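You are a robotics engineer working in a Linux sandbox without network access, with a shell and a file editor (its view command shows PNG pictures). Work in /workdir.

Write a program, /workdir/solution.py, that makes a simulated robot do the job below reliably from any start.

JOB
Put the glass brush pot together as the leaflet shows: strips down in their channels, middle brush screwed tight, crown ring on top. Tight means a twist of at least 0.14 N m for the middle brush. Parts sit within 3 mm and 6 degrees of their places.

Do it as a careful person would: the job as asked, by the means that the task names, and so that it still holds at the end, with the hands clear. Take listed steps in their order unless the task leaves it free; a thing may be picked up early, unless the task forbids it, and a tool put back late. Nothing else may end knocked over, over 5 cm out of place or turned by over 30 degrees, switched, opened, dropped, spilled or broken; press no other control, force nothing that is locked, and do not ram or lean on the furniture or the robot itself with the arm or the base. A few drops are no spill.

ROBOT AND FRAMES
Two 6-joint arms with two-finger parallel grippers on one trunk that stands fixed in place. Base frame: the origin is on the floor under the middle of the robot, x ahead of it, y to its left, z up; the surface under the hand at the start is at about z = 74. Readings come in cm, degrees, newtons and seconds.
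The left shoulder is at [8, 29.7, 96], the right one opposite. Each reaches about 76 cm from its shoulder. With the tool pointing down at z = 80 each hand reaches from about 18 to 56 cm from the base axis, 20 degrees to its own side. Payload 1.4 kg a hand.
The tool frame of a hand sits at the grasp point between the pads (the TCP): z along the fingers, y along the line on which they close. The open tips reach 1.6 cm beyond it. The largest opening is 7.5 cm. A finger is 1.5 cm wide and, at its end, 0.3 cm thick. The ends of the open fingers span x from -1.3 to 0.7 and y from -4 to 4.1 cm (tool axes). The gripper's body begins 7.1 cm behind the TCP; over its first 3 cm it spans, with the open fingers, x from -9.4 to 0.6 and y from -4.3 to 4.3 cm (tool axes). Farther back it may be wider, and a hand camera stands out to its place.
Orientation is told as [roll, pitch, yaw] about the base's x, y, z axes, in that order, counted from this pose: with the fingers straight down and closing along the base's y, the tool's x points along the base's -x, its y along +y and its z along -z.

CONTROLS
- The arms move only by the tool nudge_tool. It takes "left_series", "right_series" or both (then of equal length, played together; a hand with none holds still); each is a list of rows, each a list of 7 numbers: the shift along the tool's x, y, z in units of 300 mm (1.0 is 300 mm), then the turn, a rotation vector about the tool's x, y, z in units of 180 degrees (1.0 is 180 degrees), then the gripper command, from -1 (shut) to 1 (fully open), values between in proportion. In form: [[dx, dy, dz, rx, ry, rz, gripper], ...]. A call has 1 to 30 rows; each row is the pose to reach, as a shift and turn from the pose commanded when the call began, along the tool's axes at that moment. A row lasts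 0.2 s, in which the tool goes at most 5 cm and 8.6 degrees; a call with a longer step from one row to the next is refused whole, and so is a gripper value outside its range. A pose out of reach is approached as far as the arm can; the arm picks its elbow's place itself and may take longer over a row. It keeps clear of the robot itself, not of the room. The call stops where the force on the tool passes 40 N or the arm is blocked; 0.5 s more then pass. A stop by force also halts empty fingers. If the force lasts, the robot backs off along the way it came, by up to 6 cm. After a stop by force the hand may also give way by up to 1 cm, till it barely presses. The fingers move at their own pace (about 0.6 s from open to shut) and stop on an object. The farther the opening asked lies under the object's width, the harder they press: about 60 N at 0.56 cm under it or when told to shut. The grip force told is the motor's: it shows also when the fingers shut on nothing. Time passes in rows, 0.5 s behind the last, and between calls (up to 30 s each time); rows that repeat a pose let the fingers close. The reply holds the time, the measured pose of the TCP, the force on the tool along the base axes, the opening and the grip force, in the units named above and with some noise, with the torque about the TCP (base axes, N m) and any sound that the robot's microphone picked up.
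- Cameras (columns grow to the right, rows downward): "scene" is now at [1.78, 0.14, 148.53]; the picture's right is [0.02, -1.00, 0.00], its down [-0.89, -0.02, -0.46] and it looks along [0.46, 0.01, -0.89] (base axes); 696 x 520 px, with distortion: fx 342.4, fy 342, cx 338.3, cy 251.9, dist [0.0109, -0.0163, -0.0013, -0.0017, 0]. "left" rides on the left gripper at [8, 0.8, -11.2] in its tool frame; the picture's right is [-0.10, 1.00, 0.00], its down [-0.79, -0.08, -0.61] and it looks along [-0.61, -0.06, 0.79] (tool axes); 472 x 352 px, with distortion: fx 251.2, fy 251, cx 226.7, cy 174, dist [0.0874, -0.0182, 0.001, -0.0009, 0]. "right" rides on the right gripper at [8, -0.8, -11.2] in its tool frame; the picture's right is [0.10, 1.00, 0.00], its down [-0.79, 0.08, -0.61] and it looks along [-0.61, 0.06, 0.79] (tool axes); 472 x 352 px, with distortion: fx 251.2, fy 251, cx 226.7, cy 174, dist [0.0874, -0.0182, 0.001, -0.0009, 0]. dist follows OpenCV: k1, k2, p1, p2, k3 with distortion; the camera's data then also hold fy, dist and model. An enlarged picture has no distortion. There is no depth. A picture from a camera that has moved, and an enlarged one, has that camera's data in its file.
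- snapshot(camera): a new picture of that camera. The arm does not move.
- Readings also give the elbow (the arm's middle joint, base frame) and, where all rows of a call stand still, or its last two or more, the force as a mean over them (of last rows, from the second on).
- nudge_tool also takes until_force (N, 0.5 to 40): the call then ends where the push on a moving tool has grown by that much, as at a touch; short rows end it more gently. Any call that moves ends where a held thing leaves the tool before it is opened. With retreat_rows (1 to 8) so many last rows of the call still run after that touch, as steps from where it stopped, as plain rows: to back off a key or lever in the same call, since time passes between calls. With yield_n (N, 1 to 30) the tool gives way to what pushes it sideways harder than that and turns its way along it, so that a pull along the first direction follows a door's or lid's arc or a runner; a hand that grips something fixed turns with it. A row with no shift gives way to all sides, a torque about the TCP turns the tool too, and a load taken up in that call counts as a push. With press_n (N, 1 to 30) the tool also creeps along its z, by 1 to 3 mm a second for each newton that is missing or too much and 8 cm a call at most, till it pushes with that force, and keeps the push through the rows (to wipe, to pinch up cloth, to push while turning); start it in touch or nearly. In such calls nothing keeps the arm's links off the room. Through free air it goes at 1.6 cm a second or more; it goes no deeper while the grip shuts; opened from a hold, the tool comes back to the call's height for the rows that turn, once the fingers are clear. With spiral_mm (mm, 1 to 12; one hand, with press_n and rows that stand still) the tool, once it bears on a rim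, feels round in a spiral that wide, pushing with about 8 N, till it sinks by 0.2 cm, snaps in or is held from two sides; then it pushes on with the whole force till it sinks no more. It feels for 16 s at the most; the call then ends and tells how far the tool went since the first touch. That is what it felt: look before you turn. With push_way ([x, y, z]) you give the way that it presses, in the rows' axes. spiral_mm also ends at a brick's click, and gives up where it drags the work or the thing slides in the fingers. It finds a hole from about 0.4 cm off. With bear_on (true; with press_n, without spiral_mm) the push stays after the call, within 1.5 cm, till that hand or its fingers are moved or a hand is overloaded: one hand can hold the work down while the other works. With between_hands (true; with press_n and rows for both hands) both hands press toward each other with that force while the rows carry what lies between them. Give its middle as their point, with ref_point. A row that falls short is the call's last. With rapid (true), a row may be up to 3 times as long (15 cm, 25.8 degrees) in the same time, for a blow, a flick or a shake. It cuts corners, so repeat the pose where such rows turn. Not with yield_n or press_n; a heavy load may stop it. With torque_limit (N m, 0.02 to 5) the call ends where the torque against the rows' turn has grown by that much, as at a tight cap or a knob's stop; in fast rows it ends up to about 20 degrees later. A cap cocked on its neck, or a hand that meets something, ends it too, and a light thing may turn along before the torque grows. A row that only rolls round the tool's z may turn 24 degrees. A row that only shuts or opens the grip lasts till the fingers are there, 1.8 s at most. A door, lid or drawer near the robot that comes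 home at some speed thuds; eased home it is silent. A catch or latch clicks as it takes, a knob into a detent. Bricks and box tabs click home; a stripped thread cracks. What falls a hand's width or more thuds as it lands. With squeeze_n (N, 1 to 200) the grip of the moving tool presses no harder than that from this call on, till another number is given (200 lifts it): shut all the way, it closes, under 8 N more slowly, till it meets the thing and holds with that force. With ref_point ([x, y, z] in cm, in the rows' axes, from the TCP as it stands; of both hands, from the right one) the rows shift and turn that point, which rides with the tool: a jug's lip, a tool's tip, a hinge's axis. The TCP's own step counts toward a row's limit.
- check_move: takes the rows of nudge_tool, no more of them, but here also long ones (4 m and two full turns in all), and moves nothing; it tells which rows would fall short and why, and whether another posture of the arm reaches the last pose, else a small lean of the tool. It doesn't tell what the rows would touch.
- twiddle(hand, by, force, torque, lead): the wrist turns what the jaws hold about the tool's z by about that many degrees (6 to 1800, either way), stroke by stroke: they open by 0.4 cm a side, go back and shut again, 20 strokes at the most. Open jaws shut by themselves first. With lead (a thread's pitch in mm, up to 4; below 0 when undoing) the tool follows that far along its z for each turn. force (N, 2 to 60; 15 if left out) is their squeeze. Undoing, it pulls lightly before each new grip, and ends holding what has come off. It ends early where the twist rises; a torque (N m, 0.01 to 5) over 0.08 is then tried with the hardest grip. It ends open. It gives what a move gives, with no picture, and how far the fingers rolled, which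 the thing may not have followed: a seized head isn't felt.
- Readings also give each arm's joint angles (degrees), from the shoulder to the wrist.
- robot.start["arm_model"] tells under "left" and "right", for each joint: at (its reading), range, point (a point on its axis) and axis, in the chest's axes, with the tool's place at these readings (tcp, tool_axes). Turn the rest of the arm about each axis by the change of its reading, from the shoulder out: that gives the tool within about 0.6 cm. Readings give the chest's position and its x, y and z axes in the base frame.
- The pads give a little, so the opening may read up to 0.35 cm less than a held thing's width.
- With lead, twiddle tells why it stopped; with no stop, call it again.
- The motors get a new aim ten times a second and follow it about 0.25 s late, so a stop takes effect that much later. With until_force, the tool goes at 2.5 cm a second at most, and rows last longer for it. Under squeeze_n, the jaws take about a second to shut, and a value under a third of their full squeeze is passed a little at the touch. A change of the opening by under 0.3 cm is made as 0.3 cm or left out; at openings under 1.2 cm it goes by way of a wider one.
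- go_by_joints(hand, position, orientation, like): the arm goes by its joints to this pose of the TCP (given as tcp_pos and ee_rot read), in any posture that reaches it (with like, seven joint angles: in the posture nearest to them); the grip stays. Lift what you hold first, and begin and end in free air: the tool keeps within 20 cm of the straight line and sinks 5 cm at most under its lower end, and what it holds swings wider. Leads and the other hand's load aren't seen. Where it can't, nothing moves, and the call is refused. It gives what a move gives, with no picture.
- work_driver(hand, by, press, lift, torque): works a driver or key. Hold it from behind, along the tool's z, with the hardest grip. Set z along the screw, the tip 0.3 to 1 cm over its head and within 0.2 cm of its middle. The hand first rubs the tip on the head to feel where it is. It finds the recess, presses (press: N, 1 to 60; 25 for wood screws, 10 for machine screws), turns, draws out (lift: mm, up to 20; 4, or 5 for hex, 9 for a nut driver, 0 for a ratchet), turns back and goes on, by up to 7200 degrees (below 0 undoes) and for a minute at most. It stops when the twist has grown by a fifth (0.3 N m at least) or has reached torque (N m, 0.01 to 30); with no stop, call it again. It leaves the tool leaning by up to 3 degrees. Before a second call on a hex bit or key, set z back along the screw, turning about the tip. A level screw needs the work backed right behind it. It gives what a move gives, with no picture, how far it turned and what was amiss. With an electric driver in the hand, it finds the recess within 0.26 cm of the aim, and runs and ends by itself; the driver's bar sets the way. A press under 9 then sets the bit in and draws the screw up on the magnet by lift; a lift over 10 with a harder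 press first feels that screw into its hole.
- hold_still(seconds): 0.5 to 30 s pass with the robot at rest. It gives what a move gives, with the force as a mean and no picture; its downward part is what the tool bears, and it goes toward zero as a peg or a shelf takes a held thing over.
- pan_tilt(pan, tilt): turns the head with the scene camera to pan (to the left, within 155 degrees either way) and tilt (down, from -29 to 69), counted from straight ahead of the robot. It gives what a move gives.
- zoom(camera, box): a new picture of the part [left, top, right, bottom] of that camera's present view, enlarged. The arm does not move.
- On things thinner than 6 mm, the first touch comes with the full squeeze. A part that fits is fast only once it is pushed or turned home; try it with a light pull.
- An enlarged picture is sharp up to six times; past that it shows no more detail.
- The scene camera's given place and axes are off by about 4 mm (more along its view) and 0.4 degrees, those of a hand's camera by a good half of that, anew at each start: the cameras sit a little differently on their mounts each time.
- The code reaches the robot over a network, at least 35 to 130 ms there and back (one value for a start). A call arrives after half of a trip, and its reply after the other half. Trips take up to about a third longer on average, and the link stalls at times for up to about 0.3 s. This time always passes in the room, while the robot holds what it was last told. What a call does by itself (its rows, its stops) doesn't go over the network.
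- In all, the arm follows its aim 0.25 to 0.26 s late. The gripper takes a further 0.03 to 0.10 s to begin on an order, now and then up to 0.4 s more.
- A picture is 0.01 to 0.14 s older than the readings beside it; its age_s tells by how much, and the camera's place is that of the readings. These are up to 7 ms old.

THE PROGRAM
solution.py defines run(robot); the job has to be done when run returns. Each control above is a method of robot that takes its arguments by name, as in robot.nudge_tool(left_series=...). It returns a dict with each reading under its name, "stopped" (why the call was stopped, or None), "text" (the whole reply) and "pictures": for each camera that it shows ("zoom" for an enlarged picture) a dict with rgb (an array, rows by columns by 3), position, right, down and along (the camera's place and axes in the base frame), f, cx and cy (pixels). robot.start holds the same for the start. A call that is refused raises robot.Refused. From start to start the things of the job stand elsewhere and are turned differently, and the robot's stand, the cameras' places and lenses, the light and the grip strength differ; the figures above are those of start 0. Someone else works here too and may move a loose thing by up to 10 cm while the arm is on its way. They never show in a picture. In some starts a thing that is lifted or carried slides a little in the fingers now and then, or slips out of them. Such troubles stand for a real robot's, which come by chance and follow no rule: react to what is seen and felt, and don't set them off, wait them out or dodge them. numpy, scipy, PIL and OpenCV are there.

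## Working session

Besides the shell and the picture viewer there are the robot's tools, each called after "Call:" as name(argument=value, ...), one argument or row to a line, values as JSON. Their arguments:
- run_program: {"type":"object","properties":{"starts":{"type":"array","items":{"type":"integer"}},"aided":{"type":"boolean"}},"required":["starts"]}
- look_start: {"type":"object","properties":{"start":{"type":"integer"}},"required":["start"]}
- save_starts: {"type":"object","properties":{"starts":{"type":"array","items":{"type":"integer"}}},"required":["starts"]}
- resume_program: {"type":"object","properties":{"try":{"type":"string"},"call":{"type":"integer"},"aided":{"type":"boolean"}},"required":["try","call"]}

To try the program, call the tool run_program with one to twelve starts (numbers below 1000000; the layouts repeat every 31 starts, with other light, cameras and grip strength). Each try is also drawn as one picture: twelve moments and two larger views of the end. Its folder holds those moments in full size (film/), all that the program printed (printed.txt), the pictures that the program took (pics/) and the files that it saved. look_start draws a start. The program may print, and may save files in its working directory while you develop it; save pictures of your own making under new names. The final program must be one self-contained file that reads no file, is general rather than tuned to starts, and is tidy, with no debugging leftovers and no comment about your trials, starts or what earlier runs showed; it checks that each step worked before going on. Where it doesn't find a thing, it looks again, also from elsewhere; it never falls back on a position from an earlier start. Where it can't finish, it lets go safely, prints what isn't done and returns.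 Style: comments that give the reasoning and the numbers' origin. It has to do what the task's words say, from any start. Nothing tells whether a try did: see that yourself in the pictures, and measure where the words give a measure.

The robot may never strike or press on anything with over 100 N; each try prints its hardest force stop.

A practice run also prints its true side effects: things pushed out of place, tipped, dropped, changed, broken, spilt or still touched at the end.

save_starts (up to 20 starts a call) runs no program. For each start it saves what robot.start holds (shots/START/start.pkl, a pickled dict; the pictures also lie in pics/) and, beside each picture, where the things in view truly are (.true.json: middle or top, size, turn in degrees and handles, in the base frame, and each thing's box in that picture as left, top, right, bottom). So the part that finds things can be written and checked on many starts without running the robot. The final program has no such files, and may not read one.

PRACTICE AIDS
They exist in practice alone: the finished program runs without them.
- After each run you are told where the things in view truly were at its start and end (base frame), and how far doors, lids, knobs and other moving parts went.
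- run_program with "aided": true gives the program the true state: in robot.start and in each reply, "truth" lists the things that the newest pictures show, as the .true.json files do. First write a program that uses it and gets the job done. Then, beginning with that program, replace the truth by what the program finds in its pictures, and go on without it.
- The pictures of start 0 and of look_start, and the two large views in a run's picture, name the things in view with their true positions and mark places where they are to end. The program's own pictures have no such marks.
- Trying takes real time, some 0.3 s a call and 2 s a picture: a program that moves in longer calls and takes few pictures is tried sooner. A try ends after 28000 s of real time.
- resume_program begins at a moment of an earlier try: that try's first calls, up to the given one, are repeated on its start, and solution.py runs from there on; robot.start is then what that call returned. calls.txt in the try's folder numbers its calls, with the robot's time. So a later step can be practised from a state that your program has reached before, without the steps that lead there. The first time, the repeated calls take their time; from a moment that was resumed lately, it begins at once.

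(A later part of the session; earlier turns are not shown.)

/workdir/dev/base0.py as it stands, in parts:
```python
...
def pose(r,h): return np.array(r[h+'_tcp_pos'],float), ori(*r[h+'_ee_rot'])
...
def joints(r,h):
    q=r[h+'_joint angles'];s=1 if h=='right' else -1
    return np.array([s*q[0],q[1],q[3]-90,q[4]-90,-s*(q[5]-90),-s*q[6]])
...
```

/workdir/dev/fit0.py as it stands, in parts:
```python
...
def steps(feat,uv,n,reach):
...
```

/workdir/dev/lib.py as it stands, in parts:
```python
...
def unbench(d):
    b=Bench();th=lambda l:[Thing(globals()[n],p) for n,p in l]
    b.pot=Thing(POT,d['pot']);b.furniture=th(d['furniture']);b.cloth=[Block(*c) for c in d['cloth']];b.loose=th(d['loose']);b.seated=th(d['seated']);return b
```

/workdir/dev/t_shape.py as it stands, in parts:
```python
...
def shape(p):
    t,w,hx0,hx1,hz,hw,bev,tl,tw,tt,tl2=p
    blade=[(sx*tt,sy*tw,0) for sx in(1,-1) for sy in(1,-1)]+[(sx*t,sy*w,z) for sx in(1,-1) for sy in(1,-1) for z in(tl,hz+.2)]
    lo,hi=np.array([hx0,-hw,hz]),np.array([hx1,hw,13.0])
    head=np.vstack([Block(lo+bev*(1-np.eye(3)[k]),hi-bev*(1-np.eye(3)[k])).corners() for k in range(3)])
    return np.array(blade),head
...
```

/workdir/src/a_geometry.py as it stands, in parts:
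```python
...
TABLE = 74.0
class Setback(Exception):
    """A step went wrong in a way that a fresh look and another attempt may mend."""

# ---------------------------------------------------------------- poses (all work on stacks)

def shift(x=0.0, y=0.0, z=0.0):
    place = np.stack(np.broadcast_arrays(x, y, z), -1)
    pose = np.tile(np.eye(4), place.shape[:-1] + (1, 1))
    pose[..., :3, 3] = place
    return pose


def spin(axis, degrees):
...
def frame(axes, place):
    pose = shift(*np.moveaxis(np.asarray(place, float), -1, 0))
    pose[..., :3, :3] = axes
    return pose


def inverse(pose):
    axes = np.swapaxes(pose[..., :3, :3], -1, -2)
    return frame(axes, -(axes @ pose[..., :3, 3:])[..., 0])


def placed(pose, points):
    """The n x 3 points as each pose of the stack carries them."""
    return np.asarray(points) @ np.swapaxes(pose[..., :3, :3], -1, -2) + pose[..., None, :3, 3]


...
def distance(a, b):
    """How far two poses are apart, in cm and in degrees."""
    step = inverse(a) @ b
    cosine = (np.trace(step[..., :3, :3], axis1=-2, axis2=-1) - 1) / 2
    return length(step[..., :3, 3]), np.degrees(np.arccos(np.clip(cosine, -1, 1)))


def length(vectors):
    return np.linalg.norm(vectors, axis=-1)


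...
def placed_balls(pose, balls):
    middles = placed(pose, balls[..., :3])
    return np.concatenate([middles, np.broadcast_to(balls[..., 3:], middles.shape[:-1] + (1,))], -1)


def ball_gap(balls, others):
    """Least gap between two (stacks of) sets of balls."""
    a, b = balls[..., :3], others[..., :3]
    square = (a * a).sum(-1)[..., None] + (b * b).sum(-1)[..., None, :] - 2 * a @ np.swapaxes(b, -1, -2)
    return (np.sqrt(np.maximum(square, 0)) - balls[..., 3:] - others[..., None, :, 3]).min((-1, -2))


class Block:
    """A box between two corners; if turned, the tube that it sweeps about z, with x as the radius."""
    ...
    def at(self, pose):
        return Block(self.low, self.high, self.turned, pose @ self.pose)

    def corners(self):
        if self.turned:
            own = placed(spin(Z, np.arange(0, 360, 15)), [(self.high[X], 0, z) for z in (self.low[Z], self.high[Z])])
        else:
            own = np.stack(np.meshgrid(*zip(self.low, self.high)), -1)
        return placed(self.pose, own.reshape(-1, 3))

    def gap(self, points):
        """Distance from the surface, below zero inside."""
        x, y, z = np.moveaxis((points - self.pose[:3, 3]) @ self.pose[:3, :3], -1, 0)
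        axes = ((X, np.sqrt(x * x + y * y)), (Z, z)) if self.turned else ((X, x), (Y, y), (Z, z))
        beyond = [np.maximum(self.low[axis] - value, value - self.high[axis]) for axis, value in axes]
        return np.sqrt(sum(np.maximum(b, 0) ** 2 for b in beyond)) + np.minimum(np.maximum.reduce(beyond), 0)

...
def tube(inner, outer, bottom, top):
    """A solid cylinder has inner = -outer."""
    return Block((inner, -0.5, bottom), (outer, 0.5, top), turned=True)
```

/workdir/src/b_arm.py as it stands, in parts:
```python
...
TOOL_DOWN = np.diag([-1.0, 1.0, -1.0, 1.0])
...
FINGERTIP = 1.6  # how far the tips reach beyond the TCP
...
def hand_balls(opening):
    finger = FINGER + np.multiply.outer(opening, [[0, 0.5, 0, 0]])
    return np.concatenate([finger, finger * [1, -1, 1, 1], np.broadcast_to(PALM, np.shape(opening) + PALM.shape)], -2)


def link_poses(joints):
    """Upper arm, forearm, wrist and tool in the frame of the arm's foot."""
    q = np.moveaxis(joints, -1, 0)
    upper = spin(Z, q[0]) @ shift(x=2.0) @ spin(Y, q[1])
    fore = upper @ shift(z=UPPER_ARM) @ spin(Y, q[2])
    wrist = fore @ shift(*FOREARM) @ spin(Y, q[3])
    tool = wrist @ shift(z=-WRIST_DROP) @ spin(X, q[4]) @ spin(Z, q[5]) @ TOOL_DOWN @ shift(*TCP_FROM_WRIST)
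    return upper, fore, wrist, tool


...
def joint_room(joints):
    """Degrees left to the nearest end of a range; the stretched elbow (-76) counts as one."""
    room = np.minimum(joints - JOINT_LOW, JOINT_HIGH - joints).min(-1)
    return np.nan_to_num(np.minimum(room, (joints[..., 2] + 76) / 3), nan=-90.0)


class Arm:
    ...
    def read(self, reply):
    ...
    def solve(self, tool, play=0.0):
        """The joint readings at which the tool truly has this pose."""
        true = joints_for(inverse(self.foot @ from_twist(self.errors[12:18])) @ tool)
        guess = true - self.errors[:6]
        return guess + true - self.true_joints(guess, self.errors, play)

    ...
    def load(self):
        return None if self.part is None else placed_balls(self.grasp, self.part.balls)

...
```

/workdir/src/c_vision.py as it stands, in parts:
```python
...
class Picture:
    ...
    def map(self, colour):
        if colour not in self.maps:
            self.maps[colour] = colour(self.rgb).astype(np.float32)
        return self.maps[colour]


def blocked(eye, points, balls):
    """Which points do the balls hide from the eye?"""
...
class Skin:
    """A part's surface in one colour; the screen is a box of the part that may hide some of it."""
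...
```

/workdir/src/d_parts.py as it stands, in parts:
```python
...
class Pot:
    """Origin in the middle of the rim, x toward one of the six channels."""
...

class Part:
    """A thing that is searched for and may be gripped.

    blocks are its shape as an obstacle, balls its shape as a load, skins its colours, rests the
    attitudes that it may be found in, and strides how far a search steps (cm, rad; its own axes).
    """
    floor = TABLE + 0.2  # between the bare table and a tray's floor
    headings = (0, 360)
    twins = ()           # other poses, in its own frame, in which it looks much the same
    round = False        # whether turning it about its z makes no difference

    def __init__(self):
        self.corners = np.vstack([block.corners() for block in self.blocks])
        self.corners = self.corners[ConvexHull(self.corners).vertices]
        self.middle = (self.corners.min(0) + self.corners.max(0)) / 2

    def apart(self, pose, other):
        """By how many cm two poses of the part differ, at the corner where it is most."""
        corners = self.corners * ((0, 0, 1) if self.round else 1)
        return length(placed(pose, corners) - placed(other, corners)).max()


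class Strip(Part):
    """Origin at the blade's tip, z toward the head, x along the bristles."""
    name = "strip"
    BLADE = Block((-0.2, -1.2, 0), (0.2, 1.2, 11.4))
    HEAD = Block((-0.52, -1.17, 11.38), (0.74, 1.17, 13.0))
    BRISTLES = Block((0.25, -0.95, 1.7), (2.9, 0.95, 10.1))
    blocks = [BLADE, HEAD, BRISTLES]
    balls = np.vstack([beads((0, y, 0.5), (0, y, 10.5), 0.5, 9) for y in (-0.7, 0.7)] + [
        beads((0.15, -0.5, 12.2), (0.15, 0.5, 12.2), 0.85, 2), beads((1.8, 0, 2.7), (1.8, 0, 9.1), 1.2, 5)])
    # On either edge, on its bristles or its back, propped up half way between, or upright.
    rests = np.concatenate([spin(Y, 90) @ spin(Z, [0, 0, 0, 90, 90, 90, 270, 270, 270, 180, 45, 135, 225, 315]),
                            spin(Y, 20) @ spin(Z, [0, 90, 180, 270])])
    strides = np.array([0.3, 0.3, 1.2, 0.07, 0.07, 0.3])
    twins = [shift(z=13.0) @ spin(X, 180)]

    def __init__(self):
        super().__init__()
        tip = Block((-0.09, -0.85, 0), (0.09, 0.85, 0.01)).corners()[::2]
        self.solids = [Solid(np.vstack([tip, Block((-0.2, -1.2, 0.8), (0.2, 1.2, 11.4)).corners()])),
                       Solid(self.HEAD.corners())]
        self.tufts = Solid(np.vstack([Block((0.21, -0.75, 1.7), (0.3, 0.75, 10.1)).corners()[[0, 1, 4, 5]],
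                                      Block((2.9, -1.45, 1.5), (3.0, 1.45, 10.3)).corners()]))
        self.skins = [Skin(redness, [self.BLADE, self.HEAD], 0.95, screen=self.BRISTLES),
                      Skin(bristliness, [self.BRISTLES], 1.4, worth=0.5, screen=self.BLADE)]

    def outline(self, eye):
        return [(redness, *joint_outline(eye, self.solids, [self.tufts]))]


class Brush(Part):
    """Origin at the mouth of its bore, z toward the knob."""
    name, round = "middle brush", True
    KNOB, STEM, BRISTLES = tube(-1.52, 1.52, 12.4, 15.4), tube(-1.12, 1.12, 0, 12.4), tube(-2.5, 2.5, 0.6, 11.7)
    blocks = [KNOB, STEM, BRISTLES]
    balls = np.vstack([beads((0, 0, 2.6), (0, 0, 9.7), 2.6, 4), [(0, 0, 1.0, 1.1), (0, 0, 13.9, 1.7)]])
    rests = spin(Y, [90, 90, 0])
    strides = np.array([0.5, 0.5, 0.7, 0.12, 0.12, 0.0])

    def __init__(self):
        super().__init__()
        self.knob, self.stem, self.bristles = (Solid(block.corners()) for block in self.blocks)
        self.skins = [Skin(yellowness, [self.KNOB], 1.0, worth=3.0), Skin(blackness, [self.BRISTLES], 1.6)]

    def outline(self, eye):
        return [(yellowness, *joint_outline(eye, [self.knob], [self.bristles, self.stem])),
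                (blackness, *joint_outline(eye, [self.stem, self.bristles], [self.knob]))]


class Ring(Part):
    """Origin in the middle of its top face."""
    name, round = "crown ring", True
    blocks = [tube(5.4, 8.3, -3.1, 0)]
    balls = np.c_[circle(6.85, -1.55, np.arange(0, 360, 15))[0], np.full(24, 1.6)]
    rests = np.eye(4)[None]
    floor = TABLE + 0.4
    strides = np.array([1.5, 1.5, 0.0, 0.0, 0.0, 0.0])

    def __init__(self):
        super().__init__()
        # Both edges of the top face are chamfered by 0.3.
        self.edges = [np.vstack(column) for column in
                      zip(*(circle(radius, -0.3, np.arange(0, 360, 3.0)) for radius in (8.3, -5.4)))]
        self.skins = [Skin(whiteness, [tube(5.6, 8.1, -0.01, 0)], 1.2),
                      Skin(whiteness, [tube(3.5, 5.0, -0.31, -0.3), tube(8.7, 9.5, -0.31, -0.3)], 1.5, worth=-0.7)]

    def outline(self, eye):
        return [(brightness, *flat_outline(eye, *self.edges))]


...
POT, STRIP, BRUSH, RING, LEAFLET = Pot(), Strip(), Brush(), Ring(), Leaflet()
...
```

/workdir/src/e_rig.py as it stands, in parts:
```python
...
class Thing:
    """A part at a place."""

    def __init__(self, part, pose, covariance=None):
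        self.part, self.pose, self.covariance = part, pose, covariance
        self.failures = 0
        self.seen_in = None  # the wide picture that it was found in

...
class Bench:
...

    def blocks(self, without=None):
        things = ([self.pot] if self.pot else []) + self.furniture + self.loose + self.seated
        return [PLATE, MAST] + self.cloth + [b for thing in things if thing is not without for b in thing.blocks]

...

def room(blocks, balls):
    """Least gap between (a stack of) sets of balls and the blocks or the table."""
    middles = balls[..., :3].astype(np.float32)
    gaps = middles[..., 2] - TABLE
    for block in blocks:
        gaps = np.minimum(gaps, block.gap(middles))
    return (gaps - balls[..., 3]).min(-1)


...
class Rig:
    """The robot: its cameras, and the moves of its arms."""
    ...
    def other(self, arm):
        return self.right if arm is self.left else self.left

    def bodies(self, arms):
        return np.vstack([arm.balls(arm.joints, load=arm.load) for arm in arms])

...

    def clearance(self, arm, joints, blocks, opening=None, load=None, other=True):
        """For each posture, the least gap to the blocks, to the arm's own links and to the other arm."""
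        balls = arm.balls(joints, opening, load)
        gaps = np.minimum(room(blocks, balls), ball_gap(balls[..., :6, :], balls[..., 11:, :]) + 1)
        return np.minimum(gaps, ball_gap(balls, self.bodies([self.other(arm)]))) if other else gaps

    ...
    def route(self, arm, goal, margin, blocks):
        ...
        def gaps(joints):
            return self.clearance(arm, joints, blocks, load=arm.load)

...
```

View /workdir/view/b.png

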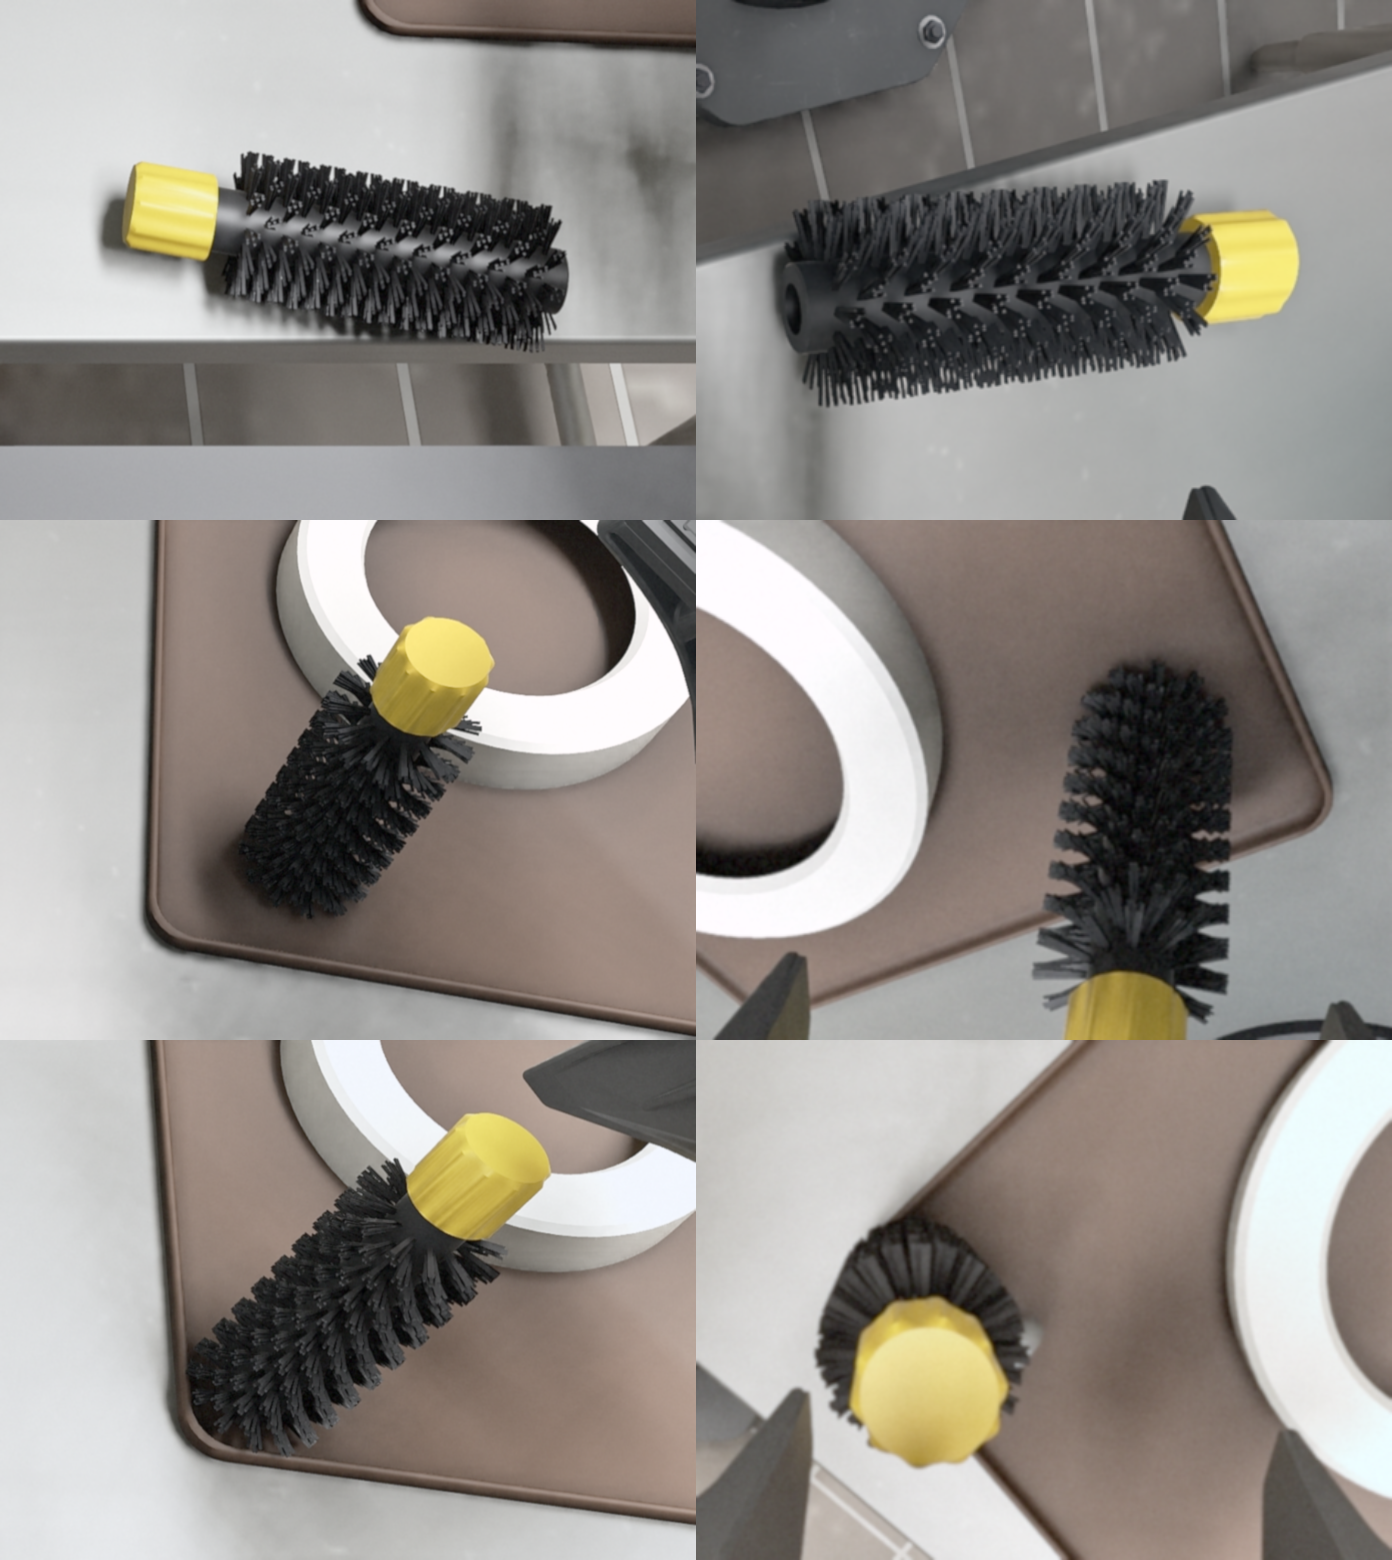

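View /workdir/view/loc_012_start13.png

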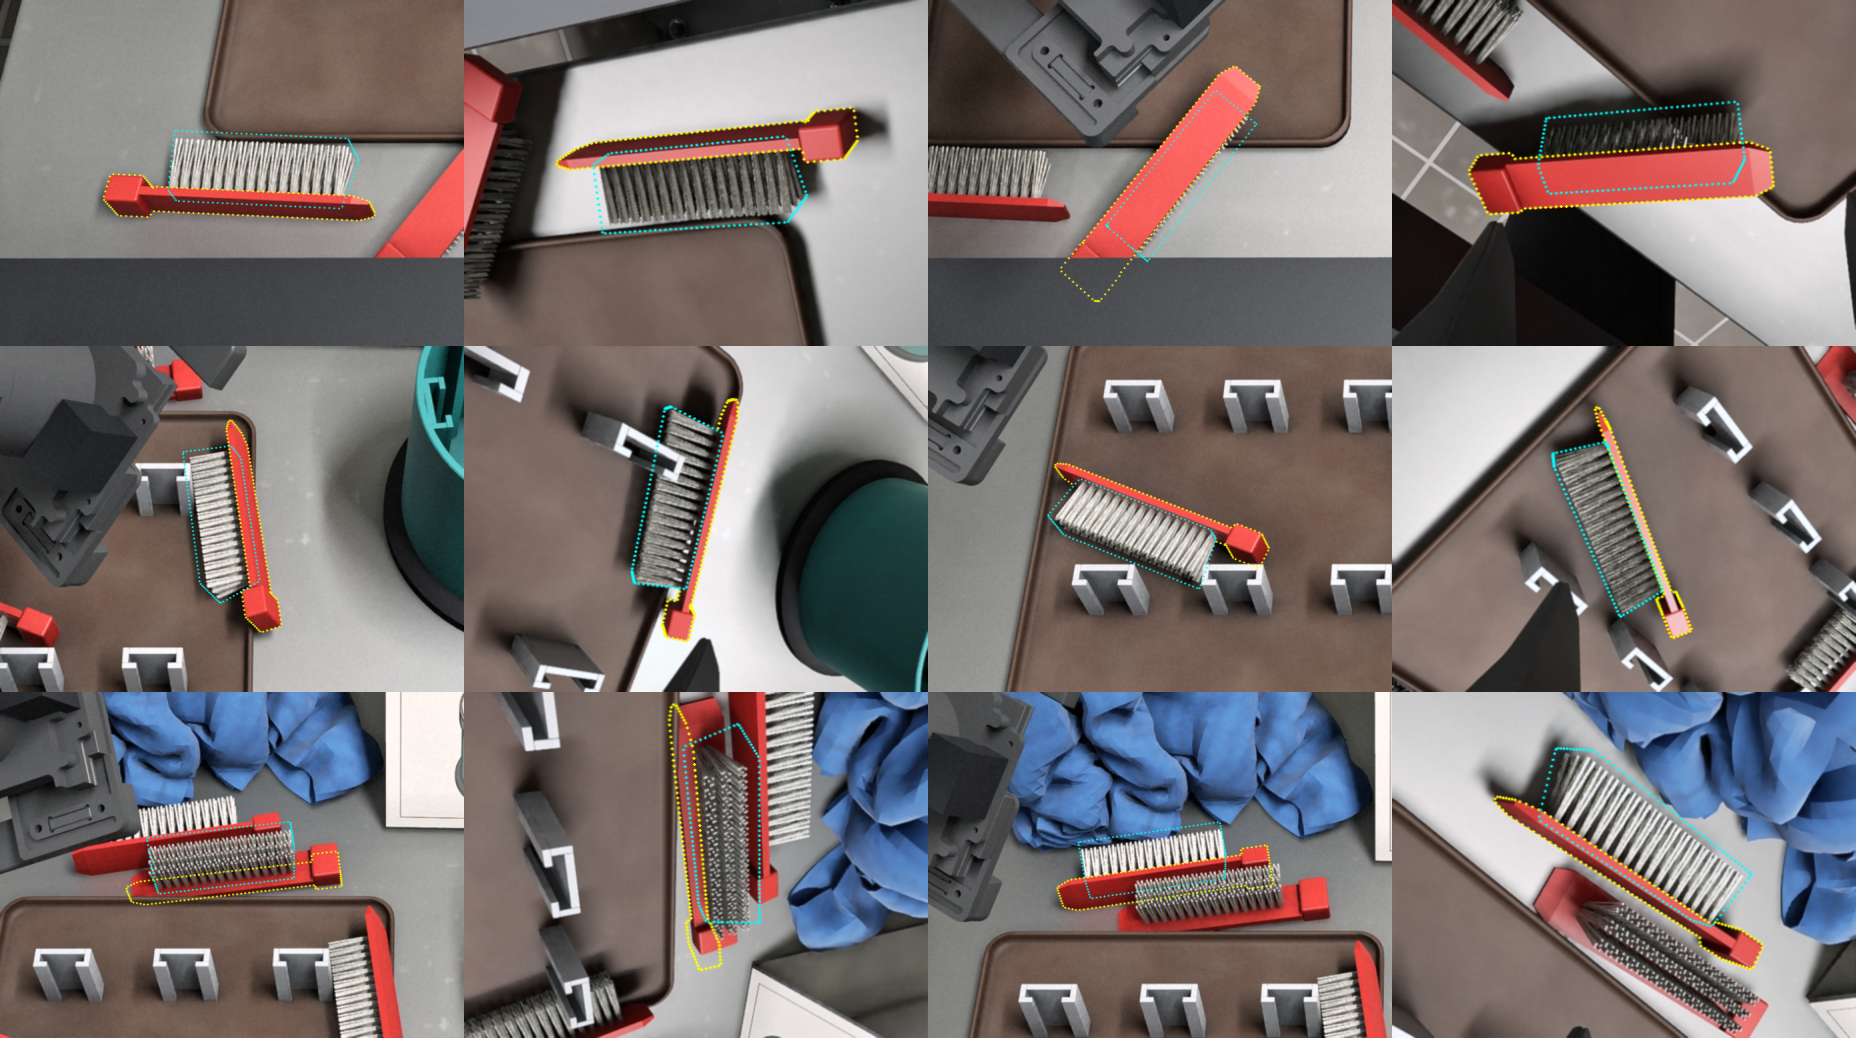

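```bash
cd /workdir; cat > dev/ed.py <<'E'
def sub(path,a,b):
    path=path if '/' in path else [f for f in __import__('glob').glob('/workdir/src/*.py') if f.split('/')[-1].startswith(path)][0]
    s=open(path).read(); assert s.count(a)==1,(path,s.count(a),a); open(path,'w').write(s.replace(a,b))
def cut(path,a,b,new):
    path=path if '/' in path else [f for f in __import__('glob').glob('/workdir/src/*.py') if f.split('/')[-1].startswith(path)][0]
    s=open(path).read(); assert s.count(a)==1,(path,s.count(a),a); i=s.index(a); j=len(s) if b is None else s.index(b,i+1); open(path,'w').write(s[:i]+new+s[j:])
E
./py - <<'E'
from dev.ed import *
sub('d','''class Part:
    """A thing that is searched for and may be gripped.

    blocks are its shape as an obstacle, balls its shape as a load, skins its colours, rests the
    attitudes that it may be found in, and strides how far a search steps (cm, rad; its own axes).
    """''','''class Grips:
    """Ways to hold a part: the tool's poses in the part's frame, the widths held, and what speaks against each.

    A pinch is (frames, width, cost): the fingers close along a frame's y, and lean about it in steps.
    """

    def __init__(self, part, pinches, leans):
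        # The fingertips, whose middle is at x = -0.1, pass the pinched spot by 0.7 or, where that is too deep, 0.35.
        hands = [(spin(Y, lean) @ TOOL_DOWN @ spin(Z, flip) @ shift(0.1, 0, past - FINGERTIP), 2 * (0.7 - past))
                 for lean in leans for flip in (0, 180) for past in (0.7, 0.35)]
        poses, widths, costs = map(np.array, zip(*[(spot @ hand, width, cost + more) for spots, width, cost in pinches
                                                   for spot in spots for hand, more in hands]))
        free = room(part.blocks, placed_balls(poses, hand_balls(widths + 0.3)), floor=-np.inf) > 0
        self.poses, self.widths, self.costs = poses[free], widths[free], costs[free]


class Part:
    """A thing that is searched for and may be gripped.

    blocks are its shape as an obstacle, balls its shape as a load, skins its colours, rests the
    attitudes that it may be found in, and strides how far a search steps (cm, rad; its own axes).
    seats are its places in the pot's frame; it meets the pot at entry cm above them, and may be
    let go from drop cm above them.
    """''')
sub('d','''    twins = [shift(z=13.0) @ spin(X, 180)]
''','''    twins = [shift(z=13.0) @ spin(X, 180), spin(Z, 90), spin(Z, -90)]
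    seats = spin(Z, np.arange(0, 360, 60)) @ shift(Pot.SLOT, 0, Pot.FLOOR) @ spin(Z, 180)
    entry, drop = -Pot.FLOOR, 6.0
''')
sub('d','''Block((2.9, -1.45, 1.5), (3.0, 1.45, 10.3)).corners()]))''','''Block((2.8, -1.15, 1.5), (2.9, 1.15, 10.2)).corners()]))''')
sub('d','''screen=self.BLADE)]
''','''screen=self.BLADE)]
        # By the head, either way; else by the blade's edges, or by its back and the bristles' ends.
        along = shift(z=np.array([9.5, 6.5, 3.0]))
        self.grips = Grips(self, [([shift(0.11, 0, 12.25) @ spin(Z, 90)], 1.3, 0.0), ([shift(0.11, 0, 12.25)], 2.4, 0.0),
                                  (along, 2.4, 1.0), (along @ shift(1.35, 0, -0.5) @ spin(Z, 90), 3.1, 2.0)],
                           np.arange(-180, 180, 15))
''')
sub('d','tube(-2.5, 2.5, 0.6, 11.7)','tube(-2.45, 2.45, 1.2, 11.2)')
sub('d','''    strides = np.array([0.5, 0.5, 0.7, 0.12, 0.12, 0.0])
''','''    strides = np.array([0.5, 0.5, 0.7, 0.12, 0.12, 0.0])
    seats = spin(Z, np.arange(0, 360, 20)) @ shift(z=Pot.FLOOR + 1.0)
    entry, drop = Pot.POST - Pot.FLOOR - 1.0, 0.0
''')
sub('d','''Skin(blackness, [self.BRISTLES], 1.6)]
''','''Skin(blackness, [self.BRISTLES], 1.6)]
        self.grips = Grips(self, [(shift(z=14.0) @ spin(Z, np.arange(0, 360, 15)), 3.0, 0.0)], np.arange(0, 120, 15))
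''')
sub('d','''    strides = np.array([1.5, 1.5, 0.0, 0.0, 0.0, 0.0])
''','''    strides = np.array([1.5, 1.5, 0.0, 0.0, 0.0, 0.0])
    seats = spin(Z, np.arange(0, 360, 20)) @ shift(z=2.2)
    entry, drop = 2.6, 0.0
''')
sub('d','''1.5, worth=-0.7)]
''','''1.5, worth=-0.7)]
        spots = spin(Z, np.arange(0, 360, 15)) @ shift(6.85, 0, -0.9) @ spin(Z, 90)
        self.grips = Grips(self, [(spots, 2.9, 0.0)], np.arange(-45, 46, 15))
''')
cut('e','def room(blocks','# -------','')
open('src/a_geometry.py','a').write('''

def room(blocks, balls, floor=TABLE):
    """Least gap between (a stack of) sets of balls and the blocks or the table."""
    middles = balls[..., :3].astype(np.float32)
    gaps = middles[..., 2] - floor
    for block in blocks:
        gaps = np.minimum(gaps, block.gap(middles))
    return (gaps - balls[..., 3]).min(-1)
''')
E
cat > src/g_plan.py <<'E'


# ---------------------------------------------------------------- choosing grips

STANDOFF = 6.0  # a hand comes to a grip, and leaves it, this far along its fingers
LIFT = 7.0      # takes a part over the holders, and the brush off its peg
HOVER = 2.0     # above its entry a part is first looked at


class Hold:
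    """An arm's grip on a part, and how wide its fingers open for it."""

    def __init__(self, arm, pose, width, opening):
        self.arm, self.pose, self.width, self.opening = arm, pose, width, opening


class Planner:
    """Rates grips by the room that they leave. Scores are points, and -inf where a grip can't be had."""

    def __init__(self, rig):
        self.rig, self.bench = rig, rig.bench
        self.mishaps = []  # tool poses at which something went wrong
        self.places_known = {}

    def gaps(self, arm, tools, openings, blocks):
        """The arm's least gap at each pose; beyond the fingers it has to keep 0.6 cm more."""
        balls = arm.balls(arm.solve(tools), np.broadcast_to(openings, tools.shape[:-2]))
        balls[..., 3] += 0.6 * (balls[..., 3] > 1)
        return np.minimum(room(blocks, balls), own_gap(balls) + 1.2)

    def ease(self, arm, tools):
        """Up to three points for joints far from their ends all along a way (the second axis)."""
        least = joint_room(arm.solve(tools)).min(1)
        return np.where(least > 3, np.minimum(least, 15) / 5, -np.inf)

    def dread(self, tools):
        """Points off for being near an earlier mishap."""
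        points = np.zeros(tools.shape[:-2])
        for mishap in self.mishaps:
            cm, degrees = distance(mishap, tools)
            points += 3 * np.exp(-(cm / 3) ** 2 - (degrees / 35) ** 2)
        return points

    def picks(self, arm, thing):
        """For each of the part's grips, the score of picking it up, and the opening to come with."""
        grips, blocks = thing.part.grips, self.bench.blocks(without=thing)
        tools = thing.pose @ grips.poses
        way = tools[:, None] @ shift(z=-np.array([0, 1.5, 3.5, STANDOFF]))
        scores = self.ease(arm, np.concatenate([way, shift(z=LIFT) @ tools[:, None]], 1))
        scores[room([], placed_balls(tools, hand_balls(grips.widths))) < 0] = -np.inf
        # The fingers open as wide as there is room for, by up to 1.2 cm a side, with 0.4 to spare.
        spare, live = np.zeros(len(tools)), np.flatnonzero(scores > -np.inf)
        for side in (0.2, 0.6, 1.1, 1.6):
            gaps = self.gaps(arm, way[live], grips.widths[live, None] + 2 * side, blocks).min(1, initial=9)
            if side == 0.2:
                scores[live] += 5 * np.minimum(gaps, 0.35)
            live = live[gaps > 0]
            spare[live] = side
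        scores = np.where(spare > 0.2, scores + 2.5 * spare - grips.costs - self.dread(tools), -np.inf)
        # What lies under something else, or was poorly seen, had better wait.
        above = [block for other in self.bench.loose if other is not thing for block in other.blocks]
        if room(above, placed_balls(shift(z=np.array([1.5, 3.0])) @ thing.pose, thing.part.balls)).min() < -0.2:
            scores -= 4
        return scores - 6 * thing.doubt, grips.widths + 2 * np.maximum(spare - 0.4, 0.4)

    def places(self, arm, part, seats, poses, widths):
        """For seats (rows) and grips (columns), the score of putting the part in, and the height to let go at."""
        heights = np.unique(np.minimum([0.0, 0.7, 1.5, 2.5, 4.0, 6.0], part.drop))
        blocks = self.bench.blocks(loose=False) + [tube(-1.6, 1.6, Pot.FLOOR, 4.2).at(self.bench.pot.pose)] * (part is RING)
        tools = (seats[:, None] @ poses).reshape(-1, 4, 4)
        widths = np.tile(widths, len(seats))
        way = shift(z=np.linspace(part.drop, part.entry + HOVER + 0.5, 3)) @ tools[:, None]
        scores, release = np.full((2, len(tools)), -np.inf)
        ease = self.ease(arm, way)
        live = np.flatnonzero(ease > -np.inf)
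        live = live[self.gaps(arm, way[live], widths[live, None], blocks).min(1, initial=9) > 0.2]
        for height in heights[::-1]:
            out = shift(z=height) @ tools[live, None] @ shift(z=-np.array([0, 2.0, STANDOFF]))
            points = np.minimum(ease[live], self.ease(arm, out))
            live, out, points = (values[points > -np.inf] for values in (live, out, points))
            free = self.gaps(arm, out, widths[live, None] + 1.2, blocks).min(1, initial=9) > 0.15
            live = live[free]
            scores[live], release[live] = points[free] - 0.5 * height, height
        # It helps if the head sees the entry past the hand.
        for index in np.flatnonzero(scores > -np.inf) if part is STRIP else ():
            entry = placed(seats[index // len(poses)], [(0, 0, part.entry), (0, 0, part.entry + 3)])
            scores[index] -= blocked(self.rig.head[:3, 3], entry, arm.balls(arm.solve(way[index, -1]), 2.0)).mean()
        return scores.reshape(len(seats), -1), release.reshape(len(seats), -1)

    def all_places(self, arm, part):
        """places for all seats and grips of a part; the pot doesn't move, so they are worked out once."""
        seats, grips = self.bench.pot.pose @ part.seats, part.grips
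        if (arm, part) not in self.places_known:
            self.places_known[arm, part] = self.places(arm, part, seats, grips.poses, grips.widths)[0]
        return self.places_known[arm, part] - self.dread(seats[:, None] @ grips.poses)

    def choose(self, part, free):
        """Which loose part to take next, how, and for which of the free seats."""
        things, grips = [thing for thing in self.bench.loose if thing.part is part], part.grips
        options = {}
        for arm in self.rig.arms:
            own, others = self.all_places(arm, part), self.all_places(self.rig.other(arm), part) - grips.costs
            for row, thing in enumerate(things):
                scores, openings = self.picks(arm, thing)
                for column, seat in enumerate(free):
                    # Passing a strip to the other hand costs four points.
                    onward = np.maximum(own[seat], others[seat].max() - 4 if part is STRIP else -np.inf)
                    for grip in np.argsort(-(scores + onward))[:1]:
                        score = scores[grip] + onward[grip]
                        if score > options.get((row, column), (-np.inf,))[0]:
                            options[row, column] = score, Hold(arm, grips.poses[grip], grips.widths[grip], openings[grip])
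        if not options:
            raise Setback(f"no {part.name} is within reach")
        # Seats are dealt out so that the sum is best, and then the surest pair goes first.
        table = np.full((len(things), len(free)), -50.0)
        for pair, (score, _) in options.items():
            table[pair] = score
        row, column = max(zip(*linear_sum_assignment(table, maximize=True)), key=lambda pair: table[pair])
        return things[row], options[row, column][1], free[column]

    def seat_for(self, arm, free, wanted):
        """The seat that the arm can put its part in as it holds it, and the height to let go at; or None."""
        seats = self.bench.pot.pose @ arm.part.seats[free]
        scores, release = self.places(arm, arm.part, seats, inverse(arm.grasp)[None], np.array([arm.gap]))
        scores = scores[:, 0] - self.dread(seats @ inverse(arm.grasp)) + 2 * (np.array(free) == wanted)
        best = scores.argmax()
        return (free[best], release[best, 0]) if scores[best] > (-2 if arm.part is STRIP else -np.inf) else None

    def meeting(self, giver, free, wanted):
        """Where the giver is to hold its part, and how the other hand takes it there."""
        part, taker, grips = giver.part, self.rig.other(giver), giver.part.grips
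        scores = (self.all_places(taker, part)[free] + 2 * (np.array(free) == wanted)[:, None]).max(0)
        # A grip that fits no seat is still of use: the first hand can then take the part back another way.
        scores = np.maximum(scores, -12) - grips.costs
        out = shift(z=-np.array([0, 2.0, STANDOFF]))
        given = placed_balls(inverse(giver.grasp) @ out, hand_balls(np.full(3, giver.gap + 2.0)))
        coming = placed_balls(grips.poses[:, None] @ out, hand_balls(np.tile(grips.widths[:, None] + 2.4, 3)))
        for balls in (given, coming):
            balls[..., 3] += 0.5 * (balls[..., 3] > 1)
        gaps = np.array([min(ball_gap(given[0], balls).min(), ball_gap(given, balls[0]).min()) for balls in coming])
        scores = np.where(gaps > 0.5, scores + np.minimum(gaps, 2.5), -np.inf)
        # The hands meet above the table, so that nothing falls far, and not above the pot.
        random, blocks = self.rig.random, self.bench.blocks()
        middles = random.uniform((32, -25, TABLE + 10), (56, 30, TABLE + 26), (12000, 3))
        middles = middles[length((middles - self.bench.pot.pose[:3, 3])[:, :2]) > 14]
        poses = frame(Rotation.random(len(middles), random).as_matrix(), middles) @ shift(*-part.middle)
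        giving = self.ease(giver, (poses @ inverse(giver.grasp))[:, None] @ out[::2])
        poses, giving = poses[giving > 0], giving[giving > 0]
        for grip in [grip for grip in np.argsort(-scores)[:60] if scores[grip] > -np.inf]:
            tools = poses @ grips.poses[grip]
            points = giving + self.ease(taker, tools[:, None] @ out[::2]) - self.dread(tools) - poses[:, 2, 3] / 15
            for best in [best for best in np.argsort(-points)[:40] if points[best] > -np.inf]:
                arms = [arm.balls(arm.solve(tool @ out[::2]), 4.0)
                        for arm, tool in ((giver, poses[best] @ inverse(giver.grasp)), (taker, tools[best]))]
                apart = min(ball_gap(a[:, None, :11], b).min() for a, b in (arms, arms[::-1]))
                clear = min(room(blocks, np.vstack(arms)).min(), room(blocks, placed_balls(poses[best], part.balls)))
                if min(apart, clear, own_gap(np.vstack(arms)).min() + 2) > 2.5:
                    return poses[best], Hold(taker, grips.poses[grip], grips.widths[grip], grips.widths[grip] + 2.4)
        raise Setback("the hands find no way to meet")
E
./py - <<'E'
from dev.ed import *
sub('b','''def link_poses(joints):''','''def own_gap(balls):
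    """Gap between an arm's hand and its upper arm and elbow, whose balls are a centimetre too big there."""
    return ball_gap(balls[..., :6, :], balls[..., 11:, :]) + 1


def link_poses(joints):''')
sub('e','''np.minimum(room(blocks, balls), ball_gap(balls[..., :6, :], balls[..., 11:, :]) + 1)
        return np.minimum(gaps, ball_gap(balls, self.bodies([self.other(arm)]))) if other else gaps''','''np.minimum(room(blocks, balls), own_gap(balls))
        return np.minimum(gaps, ball_gap(balls, self.bodies([self.other(arm)])))''')
sub('e','def clearance(self, arm, joints, blocks, opening=None, load=None, other=True):','def clearance(self, arm, joints, blocks):')
sub('e','''        balls = arm.balls(joints, opening, load)
''','''        balls = arm.balls(joints, max(arm.gap, arm.opening), arm.load)
''')
sub('e','self.clearance(arm, joints, blocks, load=arm.load)','self.clearance(arm, joints, blocks)')
sub('e','''    def blocks(self, without=None):
        things = ([self.pot] if self.pot else []) + self.furniture + self.loose + self.seated''','''    def blocks(self, without=None, loose=True):
        things = ([self.pot] if self.pot else []) + self.furniture + self.seated + self.loose * loose''')
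sub('e','''    def __init__(self, part, pose, covariance=None):
        self.part, self.pose, self.covariance = part, pose, covariance
        self.failures = 0
''','''    def __init__(self, part, pose, doubt=0.0):
        self.part, self.pose = part, pose
        self.doubt = doubt   # 0 to 1: how poorly the pictures bore the pose out
''')
E
cat > dev/t_plan.py <<'E'
from dev.t_loc import *
class Fake:
    def __init__(s): s.start=pickle.load(open('/workdir/shots/0/start.pkl','rb'))
def mkrig(r):
    e=log(r)[-1];b=unbench(e['bench']);rig=Rig(Fake(),b);rig.head=e['head']
    for a,er in zip(rig.arms,e['errors']): a.errors=er;a.joints=a.parked.copy();a.aim=a.joints.copy()
    for t in [b.pot]+b.loose: t.pose=shift(z=.25)@t.pose
    for t in b.loose: t.pose=shift(z=max(0,TABLE-t.corners[:,2].min()))@t.pose
    return rig,b
def gname(p,w): 
    return 'w%.1f z%.1f lean%4.0f'%(w,placed(p,[(0,0,.9)])[0,2],np.degrees(np.arctan2(-(p[0,2]+p[1,2]),-p[2,2])))
if __name__=='__main__':
  print([len(p.grips.poses) for p in (STRIP,BRUSH,RING)])
  for r in sys.argv[1:] or RUNS[1:]:
    rig,b=mkrig(r);pl=Planner(rig);t0=time.time()
    print(r,b.pot.pose[:3,3])
    for a in rig.arms: print(a.name,pl.all_places(a,STRIP).max(1),(pl.all_places(a,STRIP)>-9).sum(1),time.time()-t0)
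    free=list(range(6))
    while free:
        t0=time.time()
        try: th,h,seat=pl.choose(STRIP,free)
        except Setback as e: print(e);break
        sc=pl.picks(h.arm,th)[0].max();t1=time.time()
        b.loose.remove(th);h.arm.part=STRIP;h.arm.grasp=inverse(h.pose);h.arm.gap=h.width
        s=pl.seat_for(h.arm,free,seat);msg=''
        if s is None:
            try:
                m,h2=pl.meeting(h.arm,free,seat);h.arm.part=None;h2.arm.part=STRIP;h2.arm.grasp=inverse(h2.pose);h2.arm.gap=h2.width;s=pl.seat_for(h2.arm,free,seat);msg=f'PASS {m[:3,3]} {gname(h2.pose,h2.width)}'
            except Setback as e: msg=str(e)
        print('  ',th.pose[:3,3],h.arm.name,gname(h.pose,h.width),'open %.1f best %.1f'%(h.opening,sc),seat,s and (s[0],float(s[1])),msg,'%.1f %.1f'%(t1-t0,time.time()-t1))
        for a in rig.arms: a.part=None
        if s: seat=s[0]
        free.remove(seat);b.seated.append(Thing(STRIP,b.pot.pose@STRIP.seats[seat]))
    for part in (BRUSH,RING):
        t0=time.time()
        try: th,h,seat=pl.choose(part,list(range(18)));print('  ',part.name,h.arm.name,gname(h.pose,h.width),h.opening,seat,time.time()-t0)
        except Setback as e: print(e)
E
./py dev/t_plan.py
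```

```text
[612, 720, 192]
012_start4 [38.83 -0.24 87.05]
left [3. 3. 3. 3. 3. 3.] [10 46 26  8 18 28] 0.7538847923278809
right [3. 3. 3. 3. 3. 3.] [15 24 27 39 10 24] 1.4069972038269043
   [20.24 20.89 76.57] left w2.4 z12.2 lean -60 open 4.8 best 8.8 1 (1, 0.7)  1.0 0.0
   [47.99 35.61 74.4 ] left w1.3 z12.2 lean -60 open 3.7 best 8.8 5 (5, 0.7)  0.9 0.0
   [15.74 27.93 76.12] left w1.3 z12.2 lean -75 open 3.7 best 8.8 0 (0, 1.5)  0.6 0.0
   [28.78 38.14 77.08] left w2.4 z12.2 lean-135 open 4.8 best 8.8 2 (2, 0.7) PASS [37.69 25.57 83.87] w1.3 z12.2 lean -30 0.5 0.4
   [41.33 26.23 76.62] left w1.3 z12.2 lean-105 open 3.7 best 8.8 3 (3, 6.0) PASS [53.95 13.03 93.12] w3.1 z9.1 lean  45 0.4 0.4
   [31.56 32.88 75.44] left w1.3 z12.2 lean-120 open 3.7 best 8.8 4 None PASS [ 41.62 -17.57  95.34] w2.4 z3.1 lean -75 0.3 0.5
   middle brush left w3.0 z13.9 lean -51 5.4 11 8.047022581100464
   crown ring right w2.9 z-0.9 lean -18 5.300000000000001 0 7.1386401653289795
012_start14 [50.19 -8.64 87.05]
left [3.   2.65 3.   3.   2.   0.31] [ 8 34 24 10  6  4] 0.35639095306396484
right [2.7 2.  3.  3.  3.  3. ] [ 9 17 49 28 37 17] 1.0401525497436523
   [56.15 18.05 77.81] left w2.4 z12.2 lean-120 open 4.8 best 8.0 3 (2, 0.7) PASS [ 32.67 -19.12  83.03] w1.3 z12.2 lean -30 0.8 0.5
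   [51.77 28.48 77.34] left w2.4 z12.2 lean -90 open 4.8 best 8.8 1 (1, 2.5)  0.8 0.0
   [50.88 32.61 77.19] left w2.4 z2.9 lean-135 open 4.8 best 7.8 3 (3, 0.7) PASS [ 34.74 -10.29  87.46] w2.4 z12.2 lean -45 0.6 0.4
   [38.97 34.87 75.71] left w3.1 z8.9 lean -90 open 5.5 best 5.0 0 (0, 6.0)  0.5 0.0
   [40.63 16.42 77.21] left w3.1 z5.8 lean 105 open 5.5 best 2.0 4 (4, 0.7) PASS [38.15 11.15 80.22] w1.3 z12.2 lean  30 0.4 0.4
   [45.68 14.01 75.58] left w3.1 z2.7 lean -75 open 5.5 best 6.0 5 (5, 1.5) PASS [40.81 27.62 89.25] w1.3 z12.2 lean  75 0.3 0.4
   middle brush right w3.0 z13.9 lean  65 5.4 6 5.907036304473877
   crown ring right w2.9 z-0.9 lean  30 5.300000000000001 6 3.478163480758667
012_start17 [ 50.55 -14.14  87.05]
left [ 3.    2.65  2.65  3.   -2.93  -inf] [ 8 26 25  8  2  0] 0.3135566711425781
right [3. 3. 3. 3. 3. 3.] [13 10 42 47 10 19] 0.9259746074676514
   [24.72  4.92 76.39] left w1.3 z12.2 lean -90 open 3.7 best 8.8 0 (0, 1.5)  1.9 0.0
   [46.11 11.67 79.48] left w2.4 z12.3 lean -60 open 4.8 best 8.8 2 None PASS [54.38 19.72 93.18] w2.4 z2.9 lean 105 1.5 0.6
   [56.37 20.5  75.96] left w1.3 z12.3 lean -75 open 3.7 best 8.4 3 (3, 6.0) PASS [44.46 29.02 90.06] w3.1 z9.1 lean  45 1.2 0.4
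   [56.21 20.59 75.27] left w1.3 z12.5 lean -60 open 3.7 best 8.1 4 (5, 6.0) PASS [37.63 18.92 86.34] w3.1 z8.9 lean  90 0.5 0.4
   [51.44  7.29 77.08] left w2.4 z9.4 lean-135 open 4.8 best 7.8 1 (1, 0.7) PASS [32.47  5.77 84.86] w1.3 z12.2 lean -45 0.5 0.4
   [39.58  8.44 75.5 ] left w1.3 z11.9 lean 135 open 2.7 best 6.8 4 None PASS [45.34  8.93 83.23] w2.4 z2.9 lean-120 0.3 0.3
   middle brush right w3.0 z14.1 lean -45 5.4 14 4.378852605819702
   crown ring right w2.9 z-0.9 lean   0 5.300000000000001 0 3.702543258666992
012_start13 [ 45.81 -14.24  87.05]
left [ 3.    3.    3.    3.    1.39 -0.12] [10 32 35 10  8  4] 0.3795177936553955
right [3. 3. 3. 3. 3. 3.] [15 38 59 43 24 29] 1.2273285388946533
   [20.99 16.7  75.8 ] left w1.3 z12.2 lean -60 open 3.7 best 8.8 0 (0, 0.7)  1.1 0.0
   [52.59 18.44 75.45] left w1.3 z12.2 lean  90 open 3.7 best 6.0 4 (4, 1.5)  0.9 0.0
   [55.13 22.14 75.21] left w1.3 z12.2 lean 135 open 3.7 best 8.6 5 (3, 0.0) PASS [28.65 30.06 86.06] w2.4 z12.6 lean -15 0.8 0.5
   [50.78  3.38 76.14] left w1.3 z12.3 lean -90 open 3.7 best 8.4 2 (2, 0.0) PASS [52.04 18.09 84.96] w2.4 z12.6 lean -15 0.6 0.4
   [27.17  7.48 78.58] left w2.4 z3.1 lean-120 open 4.8 best 7.8 1 (1, 0.7) PASS [35.62 13.59 86.12] w1.3 z12.2 lean -30 0.4 0.4
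   [42.22 25.16 76.15] left w3.1 z2.6 lean-120 open 5.5 best 6.8 5 (5, 0.7) PASS [34.31 26.56 93.49] w1.3 z12.2 lean  45 0.3 0.4
   middle brush right w3.0 z13.9 lean -69 5.4 1 5.520991563796997
   crown ring right w2.9 z-0.9 lean -30 5.300000000000001 0 5.242916107177734
012_start3 [47.33  0.96 87.05]
left [3.   3.   3.   3.   3.   2.39] [17 10 30 38 15  9] 0.4833087921142578
right [1.64 1.91 3.   3.   3.   3.  ] [10 20 10 46 40 10] 1.0325236320495605
   [30.73 44.7  75.21] left w1.3 z12.2 lean -75 open 3.7 best 8.8 1 (1, 0.7)  1.1 0.1
   [48.28 22.01 77.37] left w2.4 z12.3 lean-120 open 4.8 best 8.4 2 (2, 0.7) PASS [33.59 26.3  94.3 ] w1.3 z12.2 lean -45 0.9 0.4
   [34.89 39.31 75.86] left w3.1 z8.9 lean -90 open 5.5 best 7.5 0 (0, 6.0)  1.1 0.0
   [42.74 25.5  76.14] left w2.4 z6.4 lean 120 open 4.8 best 7.8 5 (5, 0.7) PASS [ 28.56 -16.95  83.64] w1.3 z12.2 lean  45 0.5 0.7
   [56.05 20.69 76.89] left w3.1 z5.9 lean 120 open 5.5 best 6.7 4 (4, 0.7) PASS [ 36.9  -11.68  81.14] w1.3 z12.2 lean  45 0.3 0.5
   [51.69 37.29 75.7 ] left w3.1 z2.6 lean -90 open 5.5 best 6.3 3 (3, 0.7) PASS [ 39.71 -10.53  95.47] w2.4 z12.2 lean -45 0.3 0.5
   middle brush right w3.0 z13.9 lean -79 5.4 0 6.477272987365723
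   crown ring right w2.9 z-0.9 lean -35 5.300000000000001 0 5.5516016483306885
012_start2 [ 52.56 -20.02  87.05]
left [-2.17  3.    2.65  3.    1.25  -inf] [ 1  8 20 14  8  0] 0.33960747718811035
right [3. 3. 3. 3. 3. 3.] [13 21 18 30 60 28] 1.1793179512023926
   [39.64 20.52 76.43] left w1.3 z12.2 lean -75 open 3.7 best 8.8 1 (1, 0.7)  1.5 0.0
   [49.14 19.78 77.35] left w2.4 z12.2 lean-120 open 4.8 best 8.8 2 (2, 0.7) PASS [35.65 -5.06 79.42] w1.3 z12.2 lean -30 0.8 0.5
   [49.66 29.74 75.34] left w1.3 z12.2 lean-120 open 3.7 best 8.2 4 None PASS [42.51 -3.6  86.77] w2.4 z3.1 lean -75 0.6 0.5
   [39.52  2.97 75.3 ] left w1.3 z11.9 lean-135 open 3.7 best 8.1 5 (3, 0.7) PASS [44.21  7.96 98.38] w2.4 z12.2 lean -30 0.5 0.5
   [63.52 10.79 76.93] left w2.4 z2.9 lean-135 open 4.8 best 7.7 5 (5, 0.7) PASS [37.64  0.98 88.98] w1.3 z12.2 lean  45 0.2 0.6
no strip is within reach
   middle brush right w3.0 z13.9 lean  65 5.4 6 5.798804521560669
   crown ring right w2.9 z-0.9 lean  30 5.300000000000001 6 4.025598049163818
```

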